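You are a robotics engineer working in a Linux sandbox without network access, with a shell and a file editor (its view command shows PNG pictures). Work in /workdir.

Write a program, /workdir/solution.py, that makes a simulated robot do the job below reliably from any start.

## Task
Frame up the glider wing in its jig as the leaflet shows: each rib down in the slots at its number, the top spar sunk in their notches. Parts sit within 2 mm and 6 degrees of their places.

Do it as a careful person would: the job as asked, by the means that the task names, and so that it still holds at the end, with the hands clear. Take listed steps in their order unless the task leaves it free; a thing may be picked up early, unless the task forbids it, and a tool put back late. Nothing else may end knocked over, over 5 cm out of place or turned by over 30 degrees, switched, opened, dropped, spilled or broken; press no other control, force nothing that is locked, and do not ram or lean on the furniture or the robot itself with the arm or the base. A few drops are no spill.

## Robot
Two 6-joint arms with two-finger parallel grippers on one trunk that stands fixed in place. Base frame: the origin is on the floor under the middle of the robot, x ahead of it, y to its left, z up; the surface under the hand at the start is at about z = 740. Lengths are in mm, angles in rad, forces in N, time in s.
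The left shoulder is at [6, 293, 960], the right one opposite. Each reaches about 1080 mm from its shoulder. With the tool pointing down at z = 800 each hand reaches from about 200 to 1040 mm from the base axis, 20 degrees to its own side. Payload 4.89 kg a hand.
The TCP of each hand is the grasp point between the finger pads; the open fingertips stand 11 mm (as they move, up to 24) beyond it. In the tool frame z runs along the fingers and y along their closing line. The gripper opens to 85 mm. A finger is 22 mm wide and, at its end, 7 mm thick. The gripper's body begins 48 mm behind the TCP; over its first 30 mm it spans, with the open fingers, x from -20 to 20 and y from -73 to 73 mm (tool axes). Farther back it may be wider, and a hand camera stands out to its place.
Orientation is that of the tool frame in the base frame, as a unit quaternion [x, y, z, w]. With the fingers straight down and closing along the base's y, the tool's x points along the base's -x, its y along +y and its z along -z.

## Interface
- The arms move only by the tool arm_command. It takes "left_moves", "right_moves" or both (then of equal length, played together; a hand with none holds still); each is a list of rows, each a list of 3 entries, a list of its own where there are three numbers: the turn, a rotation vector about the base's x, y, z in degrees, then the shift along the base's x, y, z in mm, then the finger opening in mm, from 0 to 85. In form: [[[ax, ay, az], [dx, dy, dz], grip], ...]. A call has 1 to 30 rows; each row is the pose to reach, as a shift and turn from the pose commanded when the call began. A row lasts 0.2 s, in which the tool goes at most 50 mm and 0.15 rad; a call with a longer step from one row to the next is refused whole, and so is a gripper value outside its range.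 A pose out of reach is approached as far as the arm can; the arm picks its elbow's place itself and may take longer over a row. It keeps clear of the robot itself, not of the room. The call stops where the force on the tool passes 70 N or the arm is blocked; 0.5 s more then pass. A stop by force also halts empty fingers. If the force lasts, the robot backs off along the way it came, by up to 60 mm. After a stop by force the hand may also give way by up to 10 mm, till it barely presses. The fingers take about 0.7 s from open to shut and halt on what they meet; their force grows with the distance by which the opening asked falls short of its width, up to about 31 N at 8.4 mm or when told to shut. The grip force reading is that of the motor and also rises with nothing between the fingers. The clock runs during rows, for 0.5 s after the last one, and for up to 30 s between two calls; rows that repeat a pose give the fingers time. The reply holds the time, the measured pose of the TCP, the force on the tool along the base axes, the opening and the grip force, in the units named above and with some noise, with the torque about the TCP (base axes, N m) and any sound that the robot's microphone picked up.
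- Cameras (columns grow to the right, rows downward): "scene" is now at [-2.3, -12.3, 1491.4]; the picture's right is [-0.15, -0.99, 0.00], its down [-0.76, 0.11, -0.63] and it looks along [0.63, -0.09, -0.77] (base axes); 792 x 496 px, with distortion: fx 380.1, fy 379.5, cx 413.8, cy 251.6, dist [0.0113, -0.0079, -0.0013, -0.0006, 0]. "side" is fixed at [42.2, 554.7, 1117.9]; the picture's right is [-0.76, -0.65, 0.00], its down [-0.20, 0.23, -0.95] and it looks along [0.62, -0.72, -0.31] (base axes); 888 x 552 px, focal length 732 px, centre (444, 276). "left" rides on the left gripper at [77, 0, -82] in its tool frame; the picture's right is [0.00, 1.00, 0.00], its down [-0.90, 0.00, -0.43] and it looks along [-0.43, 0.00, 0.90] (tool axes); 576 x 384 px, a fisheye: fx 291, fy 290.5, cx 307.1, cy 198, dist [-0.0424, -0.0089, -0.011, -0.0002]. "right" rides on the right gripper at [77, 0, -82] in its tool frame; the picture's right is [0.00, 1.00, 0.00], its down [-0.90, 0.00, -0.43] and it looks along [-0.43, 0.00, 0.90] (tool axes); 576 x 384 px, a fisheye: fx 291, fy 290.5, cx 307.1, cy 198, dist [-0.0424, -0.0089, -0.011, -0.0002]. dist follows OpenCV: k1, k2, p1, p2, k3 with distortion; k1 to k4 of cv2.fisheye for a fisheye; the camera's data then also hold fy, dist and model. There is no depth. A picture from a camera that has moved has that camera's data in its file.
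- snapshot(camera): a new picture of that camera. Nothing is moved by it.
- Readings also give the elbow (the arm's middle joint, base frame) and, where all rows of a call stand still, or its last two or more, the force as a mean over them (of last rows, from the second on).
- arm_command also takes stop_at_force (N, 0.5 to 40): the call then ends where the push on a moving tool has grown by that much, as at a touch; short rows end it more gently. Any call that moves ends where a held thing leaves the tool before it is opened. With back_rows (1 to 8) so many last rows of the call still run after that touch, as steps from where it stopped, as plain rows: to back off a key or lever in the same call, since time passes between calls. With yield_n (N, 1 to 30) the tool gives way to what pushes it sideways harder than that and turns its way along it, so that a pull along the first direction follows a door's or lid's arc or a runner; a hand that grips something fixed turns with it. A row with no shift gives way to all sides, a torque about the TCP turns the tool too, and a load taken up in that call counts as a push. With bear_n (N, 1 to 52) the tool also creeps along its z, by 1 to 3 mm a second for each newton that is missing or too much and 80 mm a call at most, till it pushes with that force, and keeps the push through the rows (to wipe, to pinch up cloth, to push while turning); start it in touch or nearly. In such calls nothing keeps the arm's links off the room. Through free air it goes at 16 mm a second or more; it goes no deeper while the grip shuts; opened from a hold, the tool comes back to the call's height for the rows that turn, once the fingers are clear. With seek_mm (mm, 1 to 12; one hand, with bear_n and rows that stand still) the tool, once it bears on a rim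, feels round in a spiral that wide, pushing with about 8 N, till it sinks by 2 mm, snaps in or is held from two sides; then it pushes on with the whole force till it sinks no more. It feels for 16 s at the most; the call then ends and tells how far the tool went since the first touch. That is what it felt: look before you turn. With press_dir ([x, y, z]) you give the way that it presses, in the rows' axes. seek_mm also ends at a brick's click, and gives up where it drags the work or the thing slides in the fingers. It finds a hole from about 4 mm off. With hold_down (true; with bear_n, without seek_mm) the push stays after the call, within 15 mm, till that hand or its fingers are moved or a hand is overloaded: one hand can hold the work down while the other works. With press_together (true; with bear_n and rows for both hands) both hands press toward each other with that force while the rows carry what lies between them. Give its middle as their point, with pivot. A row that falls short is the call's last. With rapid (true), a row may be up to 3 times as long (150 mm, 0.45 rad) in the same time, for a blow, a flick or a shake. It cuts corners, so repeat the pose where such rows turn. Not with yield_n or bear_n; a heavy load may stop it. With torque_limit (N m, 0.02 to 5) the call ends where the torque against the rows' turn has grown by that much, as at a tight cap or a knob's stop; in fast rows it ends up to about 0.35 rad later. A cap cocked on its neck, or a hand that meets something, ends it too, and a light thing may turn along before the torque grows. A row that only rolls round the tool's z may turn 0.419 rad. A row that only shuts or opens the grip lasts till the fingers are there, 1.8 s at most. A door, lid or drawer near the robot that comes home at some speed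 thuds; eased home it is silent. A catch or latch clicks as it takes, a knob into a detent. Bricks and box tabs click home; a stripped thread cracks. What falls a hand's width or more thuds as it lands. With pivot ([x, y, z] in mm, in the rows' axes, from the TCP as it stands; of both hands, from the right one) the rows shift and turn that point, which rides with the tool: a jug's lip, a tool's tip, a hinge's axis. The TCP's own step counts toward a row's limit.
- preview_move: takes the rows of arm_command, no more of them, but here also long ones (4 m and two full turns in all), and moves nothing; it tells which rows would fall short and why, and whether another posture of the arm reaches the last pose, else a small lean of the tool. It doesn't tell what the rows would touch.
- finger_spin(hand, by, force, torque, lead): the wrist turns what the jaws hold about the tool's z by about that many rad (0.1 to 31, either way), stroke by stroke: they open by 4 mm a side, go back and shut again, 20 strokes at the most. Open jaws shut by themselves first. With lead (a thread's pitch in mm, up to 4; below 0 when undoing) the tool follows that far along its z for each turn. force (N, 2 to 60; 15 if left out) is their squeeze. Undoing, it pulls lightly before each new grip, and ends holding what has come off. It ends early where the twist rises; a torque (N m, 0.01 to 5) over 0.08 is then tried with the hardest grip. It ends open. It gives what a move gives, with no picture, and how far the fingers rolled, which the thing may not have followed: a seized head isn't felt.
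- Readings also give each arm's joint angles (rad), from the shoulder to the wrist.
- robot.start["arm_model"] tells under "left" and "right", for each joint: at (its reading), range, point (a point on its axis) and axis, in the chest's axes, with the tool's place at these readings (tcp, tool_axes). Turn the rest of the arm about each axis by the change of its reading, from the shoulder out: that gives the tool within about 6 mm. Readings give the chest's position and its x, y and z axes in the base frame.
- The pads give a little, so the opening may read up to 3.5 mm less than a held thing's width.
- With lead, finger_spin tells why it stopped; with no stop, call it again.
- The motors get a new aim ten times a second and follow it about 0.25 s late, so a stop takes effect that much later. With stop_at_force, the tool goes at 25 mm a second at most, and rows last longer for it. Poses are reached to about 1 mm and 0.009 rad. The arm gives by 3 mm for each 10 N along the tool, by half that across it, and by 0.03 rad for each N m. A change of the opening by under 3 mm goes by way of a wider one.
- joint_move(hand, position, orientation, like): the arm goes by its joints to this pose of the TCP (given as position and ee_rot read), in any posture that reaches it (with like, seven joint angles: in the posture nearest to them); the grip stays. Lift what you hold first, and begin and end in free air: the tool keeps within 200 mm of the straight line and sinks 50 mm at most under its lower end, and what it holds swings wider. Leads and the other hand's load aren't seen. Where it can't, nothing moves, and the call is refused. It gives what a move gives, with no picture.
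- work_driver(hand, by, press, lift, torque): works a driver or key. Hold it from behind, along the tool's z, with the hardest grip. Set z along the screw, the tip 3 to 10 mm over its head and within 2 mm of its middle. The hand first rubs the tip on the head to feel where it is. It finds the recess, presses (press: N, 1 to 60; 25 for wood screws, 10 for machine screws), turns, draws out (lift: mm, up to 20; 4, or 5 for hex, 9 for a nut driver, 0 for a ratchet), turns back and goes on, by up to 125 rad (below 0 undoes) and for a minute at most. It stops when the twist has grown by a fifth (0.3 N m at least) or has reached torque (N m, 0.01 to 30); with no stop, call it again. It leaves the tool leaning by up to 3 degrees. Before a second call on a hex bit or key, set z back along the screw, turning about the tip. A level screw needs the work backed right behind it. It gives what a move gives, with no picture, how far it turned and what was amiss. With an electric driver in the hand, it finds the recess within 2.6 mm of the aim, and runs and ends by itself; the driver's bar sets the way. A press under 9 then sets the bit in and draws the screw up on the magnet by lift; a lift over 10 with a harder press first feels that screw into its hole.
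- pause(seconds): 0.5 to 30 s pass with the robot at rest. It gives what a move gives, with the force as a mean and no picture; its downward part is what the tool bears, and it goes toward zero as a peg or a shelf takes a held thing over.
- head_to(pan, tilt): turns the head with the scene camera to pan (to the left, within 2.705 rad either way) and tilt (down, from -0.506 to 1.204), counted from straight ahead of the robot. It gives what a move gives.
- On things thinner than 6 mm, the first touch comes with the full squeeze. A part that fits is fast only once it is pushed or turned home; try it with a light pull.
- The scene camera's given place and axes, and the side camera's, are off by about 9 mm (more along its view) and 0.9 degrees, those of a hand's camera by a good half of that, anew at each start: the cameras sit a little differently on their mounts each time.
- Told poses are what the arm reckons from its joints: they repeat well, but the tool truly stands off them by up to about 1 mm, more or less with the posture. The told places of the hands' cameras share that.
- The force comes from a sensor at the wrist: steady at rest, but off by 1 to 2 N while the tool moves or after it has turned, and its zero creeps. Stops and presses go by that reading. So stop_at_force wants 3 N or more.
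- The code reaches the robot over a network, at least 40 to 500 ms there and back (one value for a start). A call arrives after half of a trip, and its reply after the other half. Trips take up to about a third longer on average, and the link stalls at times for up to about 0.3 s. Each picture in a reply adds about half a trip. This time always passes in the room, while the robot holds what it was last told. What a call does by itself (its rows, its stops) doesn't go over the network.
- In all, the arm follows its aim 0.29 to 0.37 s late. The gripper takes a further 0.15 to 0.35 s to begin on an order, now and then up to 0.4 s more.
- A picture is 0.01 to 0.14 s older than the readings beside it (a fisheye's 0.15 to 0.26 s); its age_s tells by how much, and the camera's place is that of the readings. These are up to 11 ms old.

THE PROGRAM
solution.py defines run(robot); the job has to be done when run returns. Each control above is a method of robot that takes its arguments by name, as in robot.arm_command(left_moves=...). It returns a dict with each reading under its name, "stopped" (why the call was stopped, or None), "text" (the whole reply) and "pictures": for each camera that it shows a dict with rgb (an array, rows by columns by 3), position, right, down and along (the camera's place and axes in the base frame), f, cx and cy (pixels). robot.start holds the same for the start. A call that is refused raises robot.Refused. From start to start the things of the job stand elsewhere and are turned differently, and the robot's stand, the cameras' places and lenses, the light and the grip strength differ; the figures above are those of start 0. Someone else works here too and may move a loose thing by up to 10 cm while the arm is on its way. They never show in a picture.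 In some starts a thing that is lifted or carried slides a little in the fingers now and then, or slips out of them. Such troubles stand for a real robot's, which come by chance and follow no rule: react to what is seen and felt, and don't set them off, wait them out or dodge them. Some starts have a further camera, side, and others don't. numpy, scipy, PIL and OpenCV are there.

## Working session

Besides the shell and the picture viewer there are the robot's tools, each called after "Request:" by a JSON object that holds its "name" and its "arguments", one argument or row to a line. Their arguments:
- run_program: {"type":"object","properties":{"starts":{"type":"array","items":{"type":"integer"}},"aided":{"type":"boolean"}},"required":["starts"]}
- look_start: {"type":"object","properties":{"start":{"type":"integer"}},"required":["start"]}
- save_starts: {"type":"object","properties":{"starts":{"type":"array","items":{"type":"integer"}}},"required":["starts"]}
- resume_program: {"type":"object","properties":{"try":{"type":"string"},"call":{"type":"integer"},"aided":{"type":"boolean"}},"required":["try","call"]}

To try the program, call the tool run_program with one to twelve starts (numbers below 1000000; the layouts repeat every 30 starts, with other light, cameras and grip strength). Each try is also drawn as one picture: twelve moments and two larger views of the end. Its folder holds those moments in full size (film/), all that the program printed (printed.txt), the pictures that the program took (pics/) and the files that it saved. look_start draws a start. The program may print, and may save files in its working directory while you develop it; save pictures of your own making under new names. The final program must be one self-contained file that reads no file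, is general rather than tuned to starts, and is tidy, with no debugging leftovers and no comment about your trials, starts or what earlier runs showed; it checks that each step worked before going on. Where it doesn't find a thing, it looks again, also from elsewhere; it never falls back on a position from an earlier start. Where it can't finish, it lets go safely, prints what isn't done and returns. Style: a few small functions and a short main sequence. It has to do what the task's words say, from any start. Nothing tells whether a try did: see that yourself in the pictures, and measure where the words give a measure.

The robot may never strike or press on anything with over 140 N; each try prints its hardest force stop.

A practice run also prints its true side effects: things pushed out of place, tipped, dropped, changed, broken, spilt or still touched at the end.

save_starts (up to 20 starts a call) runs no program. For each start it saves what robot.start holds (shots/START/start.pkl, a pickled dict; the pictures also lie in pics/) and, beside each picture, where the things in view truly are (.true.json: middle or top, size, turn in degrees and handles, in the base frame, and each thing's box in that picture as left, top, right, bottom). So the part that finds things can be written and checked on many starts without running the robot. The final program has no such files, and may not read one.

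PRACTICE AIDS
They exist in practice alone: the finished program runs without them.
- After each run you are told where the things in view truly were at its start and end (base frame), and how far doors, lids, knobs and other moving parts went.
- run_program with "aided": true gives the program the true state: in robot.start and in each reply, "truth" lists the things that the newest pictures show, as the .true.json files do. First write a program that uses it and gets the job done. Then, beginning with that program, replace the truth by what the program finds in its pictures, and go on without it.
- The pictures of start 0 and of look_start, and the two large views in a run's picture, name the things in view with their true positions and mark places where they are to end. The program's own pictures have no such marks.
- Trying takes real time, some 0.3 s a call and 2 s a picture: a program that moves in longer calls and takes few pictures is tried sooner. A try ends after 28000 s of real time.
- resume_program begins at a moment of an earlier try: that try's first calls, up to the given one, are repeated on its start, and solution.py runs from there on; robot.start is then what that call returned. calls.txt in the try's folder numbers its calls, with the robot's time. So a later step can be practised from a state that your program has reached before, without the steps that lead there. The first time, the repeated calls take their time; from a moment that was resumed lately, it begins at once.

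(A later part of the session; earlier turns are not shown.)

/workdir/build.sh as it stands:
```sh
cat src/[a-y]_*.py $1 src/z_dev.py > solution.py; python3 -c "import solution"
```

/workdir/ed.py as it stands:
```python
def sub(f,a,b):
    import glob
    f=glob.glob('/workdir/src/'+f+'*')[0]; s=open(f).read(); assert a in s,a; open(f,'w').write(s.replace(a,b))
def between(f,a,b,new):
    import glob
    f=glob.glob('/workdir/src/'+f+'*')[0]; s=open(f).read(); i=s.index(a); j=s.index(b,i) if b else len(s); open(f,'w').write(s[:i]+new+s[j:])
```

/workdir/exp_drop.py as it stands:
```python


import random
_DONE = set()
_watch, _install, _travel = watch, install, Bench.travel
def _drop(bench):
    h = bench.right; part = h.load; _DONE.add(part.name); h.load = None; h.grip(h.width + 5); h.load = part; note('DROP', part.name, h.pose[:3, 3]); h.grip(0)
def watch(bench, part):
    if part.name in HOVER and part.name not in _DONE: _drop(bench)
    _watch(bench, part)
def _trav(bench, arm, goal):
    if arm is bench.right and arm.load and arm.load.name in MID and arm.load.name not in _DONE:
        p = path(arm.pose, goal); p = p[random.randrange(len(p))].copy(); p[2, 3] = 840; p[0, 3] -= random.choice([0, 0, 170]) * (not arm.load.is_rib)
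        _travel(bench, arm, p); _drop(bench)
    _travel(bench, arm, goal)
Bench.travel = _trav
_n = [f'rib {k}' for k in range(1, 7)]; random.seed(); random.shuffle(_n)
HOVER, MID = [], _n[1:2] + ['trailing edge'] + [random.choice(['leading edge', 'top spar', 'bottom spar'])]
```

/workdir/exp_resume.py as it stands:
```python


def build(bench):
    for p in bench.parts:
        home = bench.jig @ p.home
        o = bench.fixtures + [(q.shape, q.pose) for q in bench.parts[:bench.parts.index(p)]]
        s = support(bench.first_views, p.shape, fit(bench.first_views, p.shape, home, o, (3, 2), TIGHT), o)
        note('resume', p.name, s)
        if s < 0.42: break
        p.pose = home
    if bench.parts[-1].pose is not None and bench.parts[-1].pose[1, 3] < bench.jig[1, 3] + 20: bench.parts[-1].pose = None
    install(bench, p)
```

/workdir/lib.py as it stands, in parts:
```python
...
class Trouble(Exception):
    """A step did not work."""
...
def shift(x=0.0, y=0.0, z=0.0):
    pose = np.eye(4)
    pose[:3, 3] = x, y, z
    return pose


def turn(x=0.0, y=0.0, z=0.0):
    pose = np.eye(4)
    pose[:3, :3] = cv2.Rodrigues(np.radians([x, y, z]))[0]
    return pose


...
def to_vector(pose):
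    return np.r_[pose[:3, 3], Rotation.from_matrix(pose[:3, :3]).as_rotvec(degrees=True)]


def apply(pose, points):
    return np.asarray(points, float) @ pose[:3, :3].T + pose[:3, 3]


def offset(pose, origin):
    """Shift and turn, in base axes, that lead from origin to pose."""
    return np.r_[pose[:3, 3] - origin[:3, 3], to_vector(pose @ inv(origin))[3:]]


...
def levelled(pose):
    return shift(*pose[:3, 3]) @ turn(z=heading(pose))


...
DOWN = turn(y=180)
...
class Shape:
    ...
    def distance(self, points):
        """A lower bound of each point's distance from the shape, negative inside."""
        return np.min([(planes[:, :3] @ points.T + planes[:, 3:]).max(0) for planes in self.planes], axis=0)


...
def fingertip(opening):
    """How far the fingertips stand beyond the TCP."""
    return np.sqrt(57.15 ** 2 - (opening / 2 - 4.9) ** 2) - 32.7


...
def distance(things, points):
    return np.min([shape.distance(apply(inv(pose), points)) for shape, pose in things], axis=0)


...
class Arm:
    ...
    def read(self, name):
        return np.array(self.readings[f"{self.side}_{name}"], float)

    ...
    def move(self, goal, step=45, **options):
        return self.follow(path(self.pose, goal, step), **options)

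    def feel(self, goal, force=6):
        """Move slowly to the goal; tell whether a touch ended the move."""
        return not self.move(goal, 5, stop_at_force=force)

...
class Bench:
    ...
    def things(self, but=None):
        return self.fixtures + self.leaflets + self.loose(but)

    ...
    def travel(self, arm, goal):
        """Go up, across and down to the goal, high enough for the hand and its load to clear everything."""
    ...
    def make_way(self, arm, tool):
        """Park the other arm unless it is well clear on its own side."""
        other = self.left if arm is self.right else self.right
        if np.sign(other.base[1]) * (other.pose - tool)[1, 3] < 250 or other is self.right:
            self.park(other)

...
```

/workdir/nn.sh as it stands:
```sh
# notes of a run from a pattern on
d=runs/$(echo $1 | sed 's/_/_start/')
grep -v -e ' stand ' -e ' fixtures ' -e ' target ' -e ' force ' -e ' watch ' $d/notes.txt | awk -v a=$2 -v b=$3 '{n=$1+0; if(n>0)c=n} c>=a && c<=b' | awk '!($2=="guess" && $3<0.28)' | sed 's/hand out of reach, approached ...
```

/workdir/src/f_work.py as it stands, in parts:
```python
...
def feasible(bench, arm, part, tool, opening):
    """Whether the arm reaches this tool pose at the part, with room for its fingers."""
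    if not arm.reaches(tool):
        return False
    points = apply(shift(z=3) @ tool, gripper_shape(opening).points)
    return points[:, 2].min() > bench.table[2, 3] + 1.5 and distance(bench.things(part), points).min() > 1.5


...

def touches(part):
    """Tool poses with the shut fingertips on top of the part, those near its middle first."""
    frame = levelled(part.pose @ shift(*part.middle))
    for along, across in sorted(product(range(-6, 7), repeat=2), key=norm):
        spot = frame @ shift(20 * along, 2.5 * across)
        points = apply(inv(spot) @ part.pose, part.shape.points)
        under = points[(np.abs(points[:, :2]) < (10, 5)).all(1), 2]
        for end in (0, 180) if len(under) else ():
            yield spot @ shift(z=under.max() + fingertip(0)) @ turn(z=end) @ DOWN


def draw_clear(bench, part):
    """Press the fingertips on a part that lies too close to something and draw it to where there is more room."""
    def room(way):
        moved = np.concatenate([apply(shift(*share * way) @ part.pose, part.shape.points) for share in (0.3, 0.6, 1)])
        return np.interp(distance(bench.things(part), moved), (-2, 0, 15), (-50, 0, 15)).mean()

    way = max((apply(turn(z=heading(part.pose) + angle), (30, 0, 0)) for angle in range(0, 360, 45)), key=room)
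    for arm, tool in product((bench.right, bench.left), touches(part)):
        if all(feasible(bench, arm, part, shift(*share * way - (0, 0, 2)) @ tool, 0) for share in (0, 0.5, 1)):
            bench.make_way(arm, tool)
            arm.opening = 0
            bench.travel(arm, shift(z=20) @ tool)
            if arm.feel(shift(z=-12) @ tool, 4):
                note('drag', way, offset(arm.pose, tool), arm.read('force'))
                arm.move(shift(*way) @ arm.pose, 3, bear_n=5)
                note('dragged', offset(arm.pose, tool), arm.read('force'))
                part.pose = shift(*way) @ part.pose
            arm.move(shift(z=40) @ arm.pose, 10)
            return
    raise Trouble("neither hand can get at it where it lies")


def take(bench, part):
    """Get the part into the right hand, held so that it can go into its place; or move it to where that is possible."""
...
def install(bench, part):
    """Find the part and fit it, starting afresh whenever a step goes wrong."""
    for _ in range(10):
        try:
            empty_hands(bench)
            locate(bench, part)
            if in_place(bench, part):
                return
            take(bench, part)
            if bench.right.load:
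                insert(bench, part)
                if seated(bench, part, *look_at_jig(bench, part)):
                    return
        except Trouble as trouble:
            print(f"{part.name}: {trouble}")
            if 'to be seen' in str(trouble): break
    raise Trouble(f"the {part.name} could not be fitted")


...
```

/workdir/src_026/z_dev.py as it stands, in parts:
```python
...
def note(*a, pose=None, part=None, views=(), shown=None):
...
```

```bash
cd /workdir && sh nn.sh 028_140 40 200 | grep -v guess | cut -c1-130 | head -44; echo; sh nn.sh 029_146 40 100 | grep -v guess| cut -c1-130|tail -16; echo; sh nn.sh 030_145 40 165 | grep -v guess| cut -c1-130| tail -16
```

```text
40 rack 
[[0.45 0.15 0.14 0.76 0.14 0.2 ]
 [0.69 0.18 0.14 0.41 0.14 0.49]
 [0.3  0.47 0.13 0.41 0.18 0.74]
 [0.32 0.7  0.15 0.22 0.41 0.37]
 [0.25 0.35 0.41 0.25 0.69 0.3 ]
 [0.3  0.33 0.75 0.23 0.35 0.27]]
40 rib 1 0.76 @[641.7 -353.2 754.8] h90 r0 err[-0.3 -1.2 -0.2] y0 t0
40 rib 2 0.69 @[545.5 -353.2 755.0] h90 r0 err[-0.5 -1.2 0.0] y0 t0
40 rib 3 0.74 @[705.8 -353.4 754.9] h90 r-0 err[-0.2 -1.4 -0.1] y0 t0
40 rib 4 0.70 @[577.5 -353.3 754.9] h90 r0 err[-0.5 -1.3 -0.1] y0 t0
40 rib 5 0.69 @[673.6 -353.1 755.0] h90 r-0 err[-0.4 -1.1 0.0] y0 t0
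40 rib 6 0.75 @[609.6 -353.2 755.0] h90 r-0 err[-0.4 -1.2 -0.0] y0 t0
40 resume leading edge 0.80
40 resume bottom spar 0.74
40 resume trailing edge 0.20
58 confirm trailing edge 0.73 @[524.0 -93.7 750.3] h-90 r91 err[-0.0 -0.7 0.3] y-90 t90
  [61] stopped in row 7 (right hand): touch
61 drag [-30.0 0.0 0.0] [0.4 0.4 -1.0 -0.1 -0.2 -0.3] [0.0 0.3 0.4]
62 dragged [-30.4 0.1 -9.1 -0.1 -0.3 -0.3] [0.5 -0.2 0.2]
68 confirm trailing edge 0.05 @[490.2 -97.7 742.6] h-90 r-0 err[-19.8 -4.7 1.6] y-100 t165
86 confirm trailing edge 0.87 @[509.6 -94.0 742.0] h-90 r-166 err[-0.4 -1.0 1.0] y-100 t165
  [89] stopped in row 7 (right hand): touch
89 drag [-21.2 21.2 0.0] [0.0 -0.4 -1.3 0.0 -0.2 0.0] [0.0 0.5 0.7]
90 dragged [-20.1 21.0 -7.3 -0.1 -0.2 0.0] [2.3 -2.6 6.3]
96 confirm trailing edge 0.04 @[488.3 -70.0 742.3] h-90 r-166 err[-21.7 22.0 1.3] y-100 t165
114 confirm trailing edge 0.86 @[509.9 -93.2 742.3] h-90 r-166 err[-0.1 -1.2 1.3] y-100 t165
  [117] stopped in row 7 (right hand): touch
117 drag [-30.0 0.0 0.0] [0.3 -0.2 -1.5 -0.1 -0.1 -0.3] [0.2 0.3 0.5]
118 dragged [-29.2 0.3 -7.7 -0.1 -0.1 -0.1] [3.0 0.5 4.2]
124 confirm trailing edge 0.05 @[481.1 -87.3 743.9] h90 r-145 err[-28.9 4.7 2.9] y-100 t165
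142 confirm trailing edge 0.87 @[509.8 -93.2 742.0] h-90 r-166 err[-0.2 -1.2 1.0] y-100 t165
  [145] stopped in row 7 (right hand): touch
145 drag [-21.2 21.2 0.0] [0.1 0.0 -1.4 -0.1 0.0 -0.1] [-0.5 0.1 1.2]
146 dragged [-21.2 21.2 -7.2 -0.1 -0.2 0.2] [0.1 -1.0 2.7]
152 confirm trailing edge 0.04 @[486.2 -73.3 742.5] h89 r-0 err[-21.8 15.7 1.5] y-100 t165
170 confirm trailing edge 0.85 @[508.1 -89.6 741.9] h-91 r-166 err[0.1 -0.6 0.9] y-100 t165
  [173] stopped in row 7 (right hand): touch
173 drag [-21.0 21.4 0.0] [1.0 -0.6 -1.2 0.0 0.1 -0.1] [0.0 0.3 0.2]
174 dragged [-19.8 20.7 -7.5 -0.1 -0.2 -0.1] [2.7 -1.6 4.5]
180 confirm trailing edge 0.05 @[486.4 -69.0 742.8] h89 r-0 err[-21.6 19.0 1.8] y-101 t165
198 confirm trailing edge 0.86 @[508.1 -89.0 742.2] h-91 r-166 err[0.1 -1.0 1.2] y-101 t165
  [201] stopped in row 7 (right hand): touch

40 rib 6 0.72 @[610.3 -352.9 756.4] h90 r0 err[0.3 -0.9 1.4] y0 t0
40 resume leading edge 0.79
40 resume bottom spar 0.68
40 resume trailing edge 0.12
44 confirm trailing edge 0.75 @[510.0 -68.5 745.2] h-92 r0 err[1.0 -0.5 1.2] y-82 t0
  [47] stopped in row 7 (right hand): touch
47 drag [-30.0 1.1 0.0] [0.8 -0.4 -1.2 0.2 0.1 -0.2] [-0.6 0.3 1.0]
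48 dragged [-28.8 0.9 -1.3 0.2 -0.1 -0.1] [1.4 -0.8 4.0]
54 confirm trailing edge 0.76 @[479.8 -67.3 745.3] h-92 r0 err[0.8 -1.3 1.3] y-82 t0
57 pick right 0.72 grip [0.0 -0.0 23.2 0.0 -0.0 0.0] 19.78 32 @[480.1 -67.3 745.3] h-92 r-0 err[1.1 -1.3 1.3] y-82 t0
  [59] stopped in row 7 (right hand): touch
61 width 19.50 [1.3 0.4 -0.2 0.0 -0.1 0.1]
  [73] stopped in row 2 (right hand): touch
>> trailing edge: it slipped out of the fingers
91 confirm trailing edge 0.69 @[670.4 -90.2 765.5] h-100 r0 err[0.4 -1.2 1.5] y-90 t0
>> cpu 177 calls 93 pics 38

59 confirm rib 4 0.28 @[673.3 -347.2 755.0] h90 r-1 err[163.3 -375.2 14.0] y-179 t90
63 confirm rib 4 0.80 @[509.4 27.8 742.3] h88 r89 err[-0.6 -0.2 1.3] y-179 t90
  [65] stopped in row 7 (right hand): touch
65 drag [-20.3 22.1 0.0] [-0.2 -0.2 -1.0 0.2 0.2 -0.1] [0.6 -0.2 1.3]
66 dragged [-19.5 21.4 -0.9 -0.3 0.0 -0.2] [2.2 -2.0 5.6]
71 confirm rib 4 0.75 @[493.7 45.1 742.3] h87 r90 err[-0.3 0.1 1.3] y-180 t90
74 pick left 0.72 grip [-14.9 22.7 10.4 -90.0 -0.0 0.0] 20.87 33 @[493.2 45.1 742.3] h87 r90 err[-0.8 0.1 1.3] y-180 t90
  [76] stopped in row 7 (left hand): touch
78 width 20.80 [0.8 -0.5 -0.2 -0.1 -0.2 0.2]
80 present 90.00 [0.8 -0.5 0.0 0.1 -0.1 -0.1] [0.3 0.2 0.0 1.6 1.4 0.9 -0.7]
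85 offered 0.68 [0.4 -0.8 -0.4 0.2 1.2 -0.2] @[451.1 -21.0 1019.0] h-44 r45 err[-1.9 0.0 0.0] y-135 t45
87 pick right 0.76 grip [15.1 0.0 32.8 0.0 -0.0 0.0] 3.00 23 @[451.2 -20.9 1019.1] h-44 r45 err[-1.8 0.1 0.1] y-135 t45
90 width 2.60 [0.3 0.3 -0.7 0.1 -0.1 0.1]
90 taken [0.4 -0.1 0.0 2.3 3.0 1.3 1.3] [0.0 0.6 0.3]
108 seated 0.64 [-0.6 0.3 0.1 0.0 -0.2 0.1] [0.7 0.4 0.4] @[607.5 -114.4 771.8] h0 r0 err[-1.5 -0.4 0.8] y-90 t0
>> cpu 145 calls 111 pics 43
```

```bash
cd /workdir && python3 - <<'E'
from ed import *
between('f_','def touches(part):','def draw_clear','''def touches(part):
    """Tool poses with the shut fingertips on the part's highest ridge, those near its middle first."""
    frame = levelled(part.pose @ shift(*part.middle))
    points = apply(inv(frame) @ part.pose, part.shape.points)
    for along, across in sorted(product(range(-8, 9), range(-3, 4)), key=norm):
        section = points[abs(points[:, 0] - 15 * along) < 10]
        for end in (0, 180) if len(section) else ():
            _, y, z = section[section[:, 2] > section[:, 2].max() - 0.7].mean(0)
            yield frame @ shift(15 * along, y + 2 * across, z + fingertip(0)) @ turn(z=end) @ DOWN


''')
sub('f_',"shift(*share * way - (0, 0, 2)) @ tool, 0)","shift(*share * way) @ tool, 0)")
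E
sh build.sh exp_resume.py
```

```text
(no output)
```

Request:
{"name": "resume_program", "arguments": {
  "try": "027_start140",
  "call": 186,
  "aided": true
}}

```text
start 140: the program ran to its end; ended at 1429 s after 214 calls; force stops 0; side effects: none; picture: runs/031_start140/film.png
truly, at the start (base frame, mm): leading edge strip middle [626.0, 109.0, 759.0], turned 0.0 degrees; spruce spar middle [626.0, 143.0, 755.0], turned 0.0 degrees; spruce spar middle [626.0, 171.0, 755.0], turned 0.0 degrees; trailing edge strip middle [631.0, 210.0, 756.0], turned 11.0 degrees; wing rib middle [642.0, -352.0, 755.0], turned 0.0 degrees; wing rib middle [546.0, -352.0, 755.0], turned 0.0 degrees; wing rib middle [706.0, -352.0, 755.0], turned 0.0 degrees; wing rib middle [578.0, -352.0, 755.0], turned 0.0 degrees; wing rib middle [674.0, -352.0, 755.0], turned 0.0 degrees; wing rib middle [610.0, -352.0, 755.0], turned 0.0 degrees; green receiver card middle [656.0, 324.0, 766.0], turned -90.0 degrees; red receiver card middle [656.0, 358.0, 766.0], turned -90.0 degrees; blue receiver card middle [656.0, 392.0, 766.0], turned -90.0 degrees; timer battery middle [556.0, 395.0, 752.0], turned -86.0 degrees; yellow receiver card middle [656.0, 426.0, 766.0], turned -90.0 degrees; wing leaflet middle [906.0, -66.0, 873.0], turned -92.0 degrees
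truly, at the end (base frame, mm): leading edge strip middle [557.0, -90.0, 767.0], turned -90.0 degrees; spruce spar middle [626.0, 154.0, 755.0], turned -1.0 degrees; spruce spar middle [594.0, -90.0, 763.0], turned -90.0 degrees; trailing edge strip middle [524.0, -93.0, 750.0], turned -90.0 degrees; wing rib middle [642.0, -352.0, 755.0], turned 0.0 degrees; wing rib middle [546.0, -352.0, 755.0], turned 0.0 degrees; wing rib middle [706.0, -352.0, 755.0], turned 0.0 degrees; wing rib middle [578.0, -352.0, 755.0], turned 0.0 degrees; wing rib middle [674.0, -352.0, 755.0], turned 0.0 degrees; wing rib middle [610.0, -352.0, 755.0], turned 0.0 degrees; timer antenna middle [501.0, 485.0, 776.0], turned 90.0 degrees; timer battery middle [556.0, 395.0, 752.0], turned -86.0 degrees; thumb nut middle [501.0, 575.0, 746.0], turned 90.0 degrees; yellow receiver card middle [656.0, 426.0, 766.0], turned -90.0 degrees; blue receiver card middle [656.0, 392.0, 766.0], turned -90.0 degrees; red receiver card middle [656.0, 358.0, 766.0], turned -90.0 degrees
trailing edge: the fingers did not get hold of it
trailing edge: it is not to be seen
Stopped: the trailing edge could not be fitted. Not in place: trailing edge, rib 1, rib 2, rib 3, rib 4, rib 5, rib 6, top spar.
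cpu 710 calls 215 pics 100
```

```bash
cd /workdir && sh nn.sh 031_140 41 200 | grep -v guess | cut -c1-130 | head -44
```

```text
44 confirm trailing edge 0.27 @[795.3 -50.9 760.0] h-90 r90 err[271.3 42.1 10.0] y-90 t90
61 confirm trailing edge 0.19 @[660.1 -455.3 742.3] h0 r-0 err[136.1 -362.3 -7.7] y-90 t90
65 confirm trailing edge 0.28 @[794.4 27.5 761.4] h-90 r90 err[270.4 120.5 11.4] y-90 t90
69 confirm trailing edge 0.15 @[705.9 126.6 754.0] h-89 r-145 err[181.9 219.6 4.0] y-90 t90
73 confirm trailing edge 0.37 @[627.5 149.5 760.3] h0 r22 err[103.5 242.5 10.3] y-90 t90
  [89] right : row 8 (row 8: the arm is stretched; short by 9.0 mm and 0.087 rad)
90 confirm trailing edge 0.30 @[800.2 -47.2 745.4] h-90 r-0 err[276.2 45.8 -4.6] y-90 t90
94 confirm trailing edge 0.25 @[620.7 149.2 759.7] h179 r0 err[96.7 242.2 9.7] y-90 t90
111 confirm trailing edge 0.27 @[799.8 93.8 747.1] h-90 r0 err[275.8 186.8 -2.9] y-90 t90
115 confirm trailing edge 0.17 @[658.0 -453.9 745.2] h0 r-22 err[134.0 -360.9 -4.8] y-90 t90
119 confirm trailing edge 0.21 @[800.8 58.6 748.0] h-94 r170 err[276.8 151.6 -2.0] y-90 t90
123 confirm trailing edge 0.42 @[622.3 149.5 759.7] h0 r22 err[98.3 242.5 9.7] y-90 t90
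125 pick right 0.35 grip [0.0 -0.0 20.2 0.0 -0.0 0.0] 19.78 32 @[622.3 150.0 759.9] h-0 r22 err[98.3 243.0 9.9] y-90 t90
128 width 5.90 [0.6 0.6 -1.0 0.1 -0.2 -0.3]
>> trailing edge: the fingers did not get hold of it
134 confirm trailing edge 0.29 @[683.3 148.4 760.4] h179 r-46 err[159.3 241.4 10.4] y-90 t90
150 confirm trailing edge 0.32 @[626.6 145.5 756.7] h-1 r170 err[102.6 238.5 6.7] y-90 t90
  [153] right : row 9 (row 9: the arm is stretched; short by 8.0 mm and 0.087 rad)
154 confirm trailing edge 0.28 @[793.6 -95.9 752.9] h-90 r170 err[269.6 -2.9 2.9] y-90 t90
158 confirm trailing edge 0.31 @[799.6 60.7 747.2] h-90 r0 err[275.6 153.7 -2.8] y-90 t90
176 confirm trailing edge 0.20 @[791.7 31.5 757.3] h-89 r90 err[267.7 124.5 7.3] y-90 t90
180 confirm trailing edge 0.24 @[800.4 -73.7 742.4] h90 r-0 err[276.4 19.3 -7.6] y-90 t90
184 confirm trailing edge 0.21 @[676.5 155.6 763.6] h179 r-178 err[152.5 248.6 13.6] y-90 t90
```

```bash
cd /workdir && sed 's/^    install(bench, p)/    p.pose = shift(524,-93.5,740.3) @ turn(z=-90) @ p.rolled(90); install(bench, p)/' exp_resume.py > exp_r2.py && sh build.sh exp_r2.py
```

```text
(no output)
```

Request:
{"name": "resume_program", "arguments": {
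  "try": "027_start140",
  "call": 186,
  "aided": true
}}

```text
start 140: the program ran to its end; ended at 1657 s after 284 calls; force stops 0; side effects: none; picture: runs/032_start140/film.png
truly, at the start (base frame, mm): leading edge strip middle [626.0, 109.0, 759.0], turned 0.0 degrees; spruce spar middle [626.0, 143.0, 755.0], turned 0.0 degrees; spruce spar middle [626.0, 171.0, 755.0], turned 0.0 degrees; trailing edge strip middle [631.0, 210.0, 756.0], turned 11.0 degrees; wing rib middle [642.0, -352.0, 755.0], turned 0.0 degrees; wing rib middle [546.0, -352.0, 755.0], turned 0.0 degrees; wing rib middle [706.0, -352.0, 755.0], turned 0.0 degrees; wing rib middle [578.0, -352.0, 755.0], turned 0.0 degrees; wing rib middle [674.0, -352.0, 755.0], turned 0.0 degrees; wing rib middle [610.0, -352.0, 755.0], turned 0.0 degrees; green receiver card middle [656.0, 324.0, 766.0], turned -90.0 degrees; red receiver card middle [656.0, 358.0, 766.0], turned -90.0 degrees; blue receiver card middle [656.0, 392.0, 766.0], turned -90.0 degrees; timer battery middle [556.0, 395.0, 752.0], turned -86.0 degrees; yellow receiver card middle [656.0, 426.0, 766.0], turned -90.0 degrees; wing leaflet middle [906.0, -66.0, 873.0], turned -92.0 degrees
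truly, at the end (base frame, mm): leading edge strip middle [557.0, -90.0, 767.0], turned -90.0 degrees; spruce spar middle [626.0, 143.0, 755.0], turned 0.0 degrees; spruce spar middle [594.0, -90.0, 763.0], turned -90.0 degrees; trailing edge strip middle [503.0, -89.0, 741.0], turned -100.0 degrees; wing rib middle [642.0, -352.0, 755.0], turned 0.0 degrees; wing rib middle [546.0, -352.0, 755.0], turned 0.0 degrees; wing rib middle [706.0, -352.0, 755.0], turned 0.0 degrees; wing rib middle [578.0, -352.0, 755.0], turned 0.0 degrees; wing rib middle [674.0, -352.0, 755.0], turned 0.0 degrees; wing rib middle [610.0, -352.0, 755.0], turned 0.0 degrees; timer antenna middle [501.0, 485.0, 776.0], turned 90.0 degrees; timer battery middle [556.0, 395.0, 752.0], turned -86.0 degrees; thumb nut middle [501.0, 575.0, 746.0], turned 90.0 degrees; yellow receiver card middle [656.0, 426.0, 766.0], turned -90.0 degrees; blue receiver card middle [656.0, 392.0, 766.0], turned -90.0 degrees; red receiver card middle [656.0, 358.0, 766.0], turned -90.0 degrees
Stopped: the trailing edge could not be fitted. Not in place: trailing edge, rib 1, rib 2, rib 3, rib 4, rib 5, rib 6, top spar.
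cpu 731 calls 285 pics 103
```

```bash
cd /workdir && sh nn.sh 032_140 41 200 | grep -v guess | cut -c1-130 | head -44
```

```text
44 confirm trailing edge 0.76 @[524.2 -93.8 750.9] h-90 r91 err[0.2 -0.8 0.9] y-90 t90
  [47] stopped in row 7 (right hand): touch
47 drag [-30.0 0.0 0.0] [0.6 0.5 -1.9 0.0 -0.2 -0.0] [-0.2 -0.3 0.6]
48 dragged [-29.6 0.1 -11.7 0.0 -0.2 -0.0] [0.0 0.0 0.1]
54 confirm trailing edge 0.04 @[489.8 -87.5 744.6] h90 r-145 err[-20.2 5.5 3.6] y-100 t165
72 confirm trailing edge 0.85 @[509.8 -93.7 742.2] h-90 r-166 err[-0.2 -0.7 1.2] y-100 t165
  [75] stopped in row 7 (right hand): touch
75 drag [-21.2 21.2 0.0] [0.7 0.5 -1.9 -0.1 -0.0 0.1] [-0.7 0.0 1.7]
76 dragged [-20.1 20.6 -6.2 -0.2 -0.1 0.1] [1.2 -1.4 3.8]
82 confirm trailing edge 0.04 @[484.9 -86.4 750.9] h90 r22 err[-25.1 5.6 9.9] y-100 t165
100 confirm trailing edge 0.85 @[509.6 -93.4 742.3] h-90 r-166 err[-0.4 -1.4 1.3] y-100 t165
  [103] stopped in row 7 (right hand): touch
103 drag [-21.2 21.2 0.0] [-0.0 -0.1 -1.9 -0.1 -0.1 -0.3] [-0.2 0.1 1.1]
104 dragged [-21.1 21.1 -5.7 0.0 -0.4 -0.3] [0.4 -1.0 3.2]
110 confirm trailing edge 0.04 @[486.5 -73.0 743.0] h90 r-0 err[-22.5 18.0 2.0] y-100 t165
128 confirm trailing edge 0.85 @[508.4 -92.1 742.0] h-90 r-166 err[-0.6 -1.1 1.0] y-100 t165
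  [131] stopped in row 7 (right hand): touch
131 drag [-21.2 21.3 0.0] [0.5 0.4 -1.5 0.2 -0.0 0.1] [-0.5 -0.4 0.8]
132 dragged [-20.5 21.3 -5.4 -0.1 -0.1 -0.3] [1.2 -1.9 4.4]
138 confirm trailing edge 0.07 @[484.5 -88.1 743.0] h90 r-0 err[-22.5 0.9 2.0] y-100 t165
156 confirm trailing edge 0.87 @[506.5 -90.1 742.2] h-90 r-166 err[-0.5 -1.1 1.2] y-100 t165
  [159] stopped in row 7 (right hand): touch
159 drag [-21.1 21.3 0.0] [-0.2 -0.1 -1.7 0.2 0.1 -0.1] [-0.2 0.4 1.0]
160 dragged [-20.9 21.2 -5.5 -0.1 -0.2 -0.1] [1.0 -2.4 4.3]
166 confirm trailing edge 0.04 @[482.8 -68.8 742.6] h90 r0 err[-22.2 18.2 1.6] y-100 t165
184 confirm trailing edge 0.84 @[504.5 -87.4 742.0] h-90 r-166 err[-0.5 -0.4 1.0] y-100 t165
  [187] stopped in row 7 (right hand): touch
187 drag [-21.1 21.3 0.0] [0.3 0.1 -1.1 -0.1 -0.1 -0.2] [-0.2 -0.1 0.7]
188 dragged [-21.1 21.8 -5.3 -0.1 -0.2 -0.2] [0.4 -1.8 2.1]
194 confirm trailing edge 0.05 @[482.2 -68.9 742.6] h90 r0 err[-21.8 17.1 1.6] y-100 t165
```

```bash
cd /workdir && python3 - <<'E'
from ed import *
between('f_','def touches(part):','def take(','''def touches(part, frame):
    """Tool poses with the shut fingertips on top of the part; the best lean over its edge so as to push along y."""
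    for lean, overhang, along in product((25, 12, 0), (6, 3, 0), sorted(range(-120, 121, 15), key=abs)):
        leaning = frame @ shift(along) @ turn(x=lean)
        points = apply(inv(leaning) @ part.pose, part.shape.points)
        section = points[abs(points[:, 0]) < 7]
        if len(section) and (overhang or not lean):
            _, y, z = section[section[:, 2] > section[:, 2].max() - 0.7].mean(0)
            for end in (90, -90):
                yield leaning @ shift(0, y + 11 - overhang, z + fingertip(0)) @ turn(z=end) @ DOWN


def draw_clear(bench, part):
    """Press the fingertips on a part that lies too close to something and draw it to the side with more room."""
    def room(frame):
        return distance(bench.things(part), apply(part.pose, part.shape.points) + 20 * frame[:3, 1]).clip(0, 15).mean()

    frame = max((levelled(part.pose @ shift(*part.middle)) @ turn(z=end) for end in (0, 180)), key=room)
    way = shift(*30 * frame[:3, 1])
    for tool, arm in product(touches(part, frame), (bench.right, bench.left)):
        if all(feasible(bench, arm, part, pose, 0) for pose in (tool, way @ tool)):
            bench.make_way(arm, tool)
            arm.opening = 0
            bench.travel(arm, shift(z=20) @ tool)
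            if arm.feel(shift(z=-8) @ tool, 4):
                arm.move(shift(z=-1.5) @ arm.pose)
                note('drag', to_vector(inv(frame) @ tool @ DOWN), offset(arm.pose, tool), arm.read('force'))
                arm.feel(way @ arm.pose, 10)
                note('dragged', offset(arm.pose, tool), arm.read('force'))
                part.pose = way @ part.pose
            arm.move(shift(z=40) @ arm.pose, 10)
            return
    raise Trouble("neither hand can get at it where it lies")


''')
E
sed 's/^    install(bench, p)/    p.pose = shift(509.7,-93.5,740.3) @ turn(z=-90) @ p.rolled(-166); install(bench, p)/' exp_resume.py > exp_r3.py; sh build.sh exp_r2.py
```

```text
(no output)
```

Request:
{"name": "resume_program", "arguments": {
  "try": "027_start140",
  "call": 186,
  "aided": true
}}

```text
start 140: the program ran to its end; ended at 1039 s after 137 calls; force stops 0; side effects: none; picture: runs/033_start140/film.png
truly, at the start (base frame, mm): leading edge strip middle [626.0, 109.0, 759.0], turned 0.0 degrees; spruce spar middle [626.0, 143.0, 755.0], turned 0.0 degrees; spruce spar middle [626.0, 171.0, 755.0], turned 0.0 degrees; trailing edge strip middle [631.0, 210.0, 756.0], turned 11.0 degrees; wing rib middle [642.0, -352.0, 755.0], turned 0.0 degrees; wing rib middle [546.0, -352.0, 755.0], turned 0.0 degrees; wing rib middle [706.0, -352.0, 755.0], turned 0.0 degrees; wing rib middle [578.0, -352.0, 755.0], turned 0.0 degrees; wing rib middle [674.0, -352.0, 755.0], turned 0.0 degrees; wing rib middle [610.0, -352.0, 755.0], turned 0.0 degrees; green receiver card middle [656.0, 324.0, 766.0], turned -90.0 degrees; red receiver card middle [656.0, 358.0, 766.0], turned -90.0 degrees; blue receiver card middle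 [656.0, 392.0, 766.0], turned -90.0 degrees; timer battery middle [556.0, 395.0, 752.0], turned -86.0 degrees; yellow receiver card middle [656.0, 426.0, 766.0], turned -90.0 degrees; wing leaflet middle [906.0, -66.0, 873.0], turned -92.0 degrees
truly, at the end (base frame, mm): leading edge strip middle [557.0, -90.0, 767.0], turned -90.0 degrees; spruce spar middle [626.0, 143.0, 755.0], turned 0.0 degrees; spruce spar middle [594.0, -90.0, 763.0], turned -90.0 degrees; trailing edge strip middle [669.0, -90.0, 764.0], turned -90.0 degrees; wing rib middle [642.0, -352.0, 755.0], turned 0.0 degrees; wing rib middle [546.0, -352.0, 755.0], turned 0.0 degrees; wing rib middle [706.0, -352.0, 755.0], turned 0.0 degrees; wing rib middle [578.0, -352.0, 755.0], turned 0.0 degrees; wing rib middle [674.0, -352.0, 755.0], turned 0.0 degrees; wing rib middle [610.0, -352.0, 755.0], turned 0.0 degrees; timer antenna middle [501.0, 485.0, 776.0], turned 90.0 degrees; timer battery middle [556.0, 395.0, 752.0], turned -86.0 degrees; thumb nut middle [501.0, 575.0, 746.0], turned 90.0 degrees; yellow receiver card middle [656.0, 426.0, 766.0], turned -90.0 degrees; blue receiver card middle [656.0, 392.0, 766.0], turned -90.0 degrees; red receiver card middle [656.0, 358.0, 766.0], turned -90.0 degrees
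cpu 268 calls 138 pics 53
```

```bash
cd /workdir && sh nn.sh 033_140 41 200 | grep -v guess | cut -c1-150 | head -34
```

```text
44 confirm trailing edge 0.72 @[524.0 -93.6 750.8] h-90 r91 err[0.0 -0.6 0.8] y-90 t90
  [46] stopped in row 7 (right hand): touch
47 drag [0.0 -9.4 34.0 19.6 19.6 -88.4] [-0.0 -0.6 -1.9 0.1 0.2 -0.2] [0.4 -0.1 2.8]
48 dragged [-30.0 -0.1 -3.4 0.1 0.2 -0.2] [0.6 0.2 -0.2]
53 confirm trailing edge -0.00 @[489.7 -97.8 742.0] h-90 r-0 err[-19.3 -4.8 1.0] y-100 t165
71 confirm trailing edge 0.86 @[509.1 -93.7 742.2] h-90 r-166 err[0.1 -0.7 1.2] y-100 t165
  [73] stopped in row 7 (right hand): touch
74 drag [0.0 -14.4 30.1 19.6 19.6 -88.4] [1.0 0.0 -2.7 -0.1 -0.1 0.3] [-0.2 -0.1 2.6]
  [75] stopped in row 4 (right hand): touch
75 dragged [-6.5 0.1 -3.6 -0.1 0.0 0.3] [-0.3 0.1 0.0]
80 confirm trailing edge 0.05 @[475.6 -86.6 745.9] h90 r-145 err[-21.4 6.4 4.9] y-100 t165
98 confirm trailing edge 0.86 @[496.6 -93.6 742.0] h-90 r-166 err[-0.4 -0.6 1.0] y-100 t165
101 pick left 0.80 grip [-30.0 -5.1 -18.8 168.0 -0.0 -0.0] 19.78 32 @[496.9 -93.6 742.1] h-90 r-166 err[-0.1 -0.6 1.1] y-100 t165
  [103] stopped in row 7 (left hand): touch
105 width 20.30 [0.8 -0.4 -1.1 -0.2 0.4 -0.0]
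107 present 180.00 [0.4 -0.5 -0.0 0.1 -0.2 -0.0] [-0.2 0.6 0.0 1.3 0.3 1.0 -1.6]
112 offered 0.70 [0.4 2.1 1.8 12.8 -0.7 0.2] @[509.4 228.5 1091.2] h-46 r103 err[-0.6 -1.5 0.2] y-48 t103
114 pick right 0.66 grip [0.0 -0.0 20.2 0.0 -0.0 0.0] 19.78 40 @[509.3 228.5 1091.2] h-46 r103 err[-0.7 -1.5 0.2] y-48 t103
117 width 19.60 [0.2 -0.1 -0.2 -0.2 0.2 -0.3]
117 taken [0.8 0.8 0.0 1.7 4.3 1.6 1.6] [-0.5 0.2 0.6]
135 seated 0.69 [-0.1 -0.1 0.4 0.1 -0.0 -0.1] [0.1 0.3 0.5] @[669.2 -90.7 764.6] h-100 r0 err[0.2 -0.7 0.6] y-90 t0
>> cpu 268 calls 138 pics 53
```

```bash
cd /workdir && python3 - <<'E'
from ed import *
sub('f_','for _ in range(10):','for _ in range(14):')
s=open('exp_drop.py').read()
s=s[:s.index('HOVER, MID =')]+"_s = ['leading edge', 'top spar', 'bottom spar', 'trailing edge']; random.shuffle(_s)\nHOVER, MID = [random.choice([_n[0], _n[0], _s[2]])], _n[1:3] + _s[:2]\n"
s=s.replace("p[2, 3] = 840;","p[2, 3] = random.choice([840, 870]);").replace("random.choice([0, 0, 170])","random.choice([0, 0, 0, 100])")
open('exp_drop.py','w').write(s)
E
sh build.sh exp_drop.py
cat > ok.py <<'E'
import sys,re,glob,json
E
ls runs/027_start141 | head; grep -h "slipped" -B3 runs/017*/notes.txt runs/014_start{61,63,89}/notes.txt | grep -e "left the tool" | cut -c1-60 | head -30
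```

```text
calls.txt
film
film.png
log.pkl
notes.pkl
notes.txt
pics
printed.txt
solution.py
  [224] stopped in row 9 (right hand): the held thing left t
```

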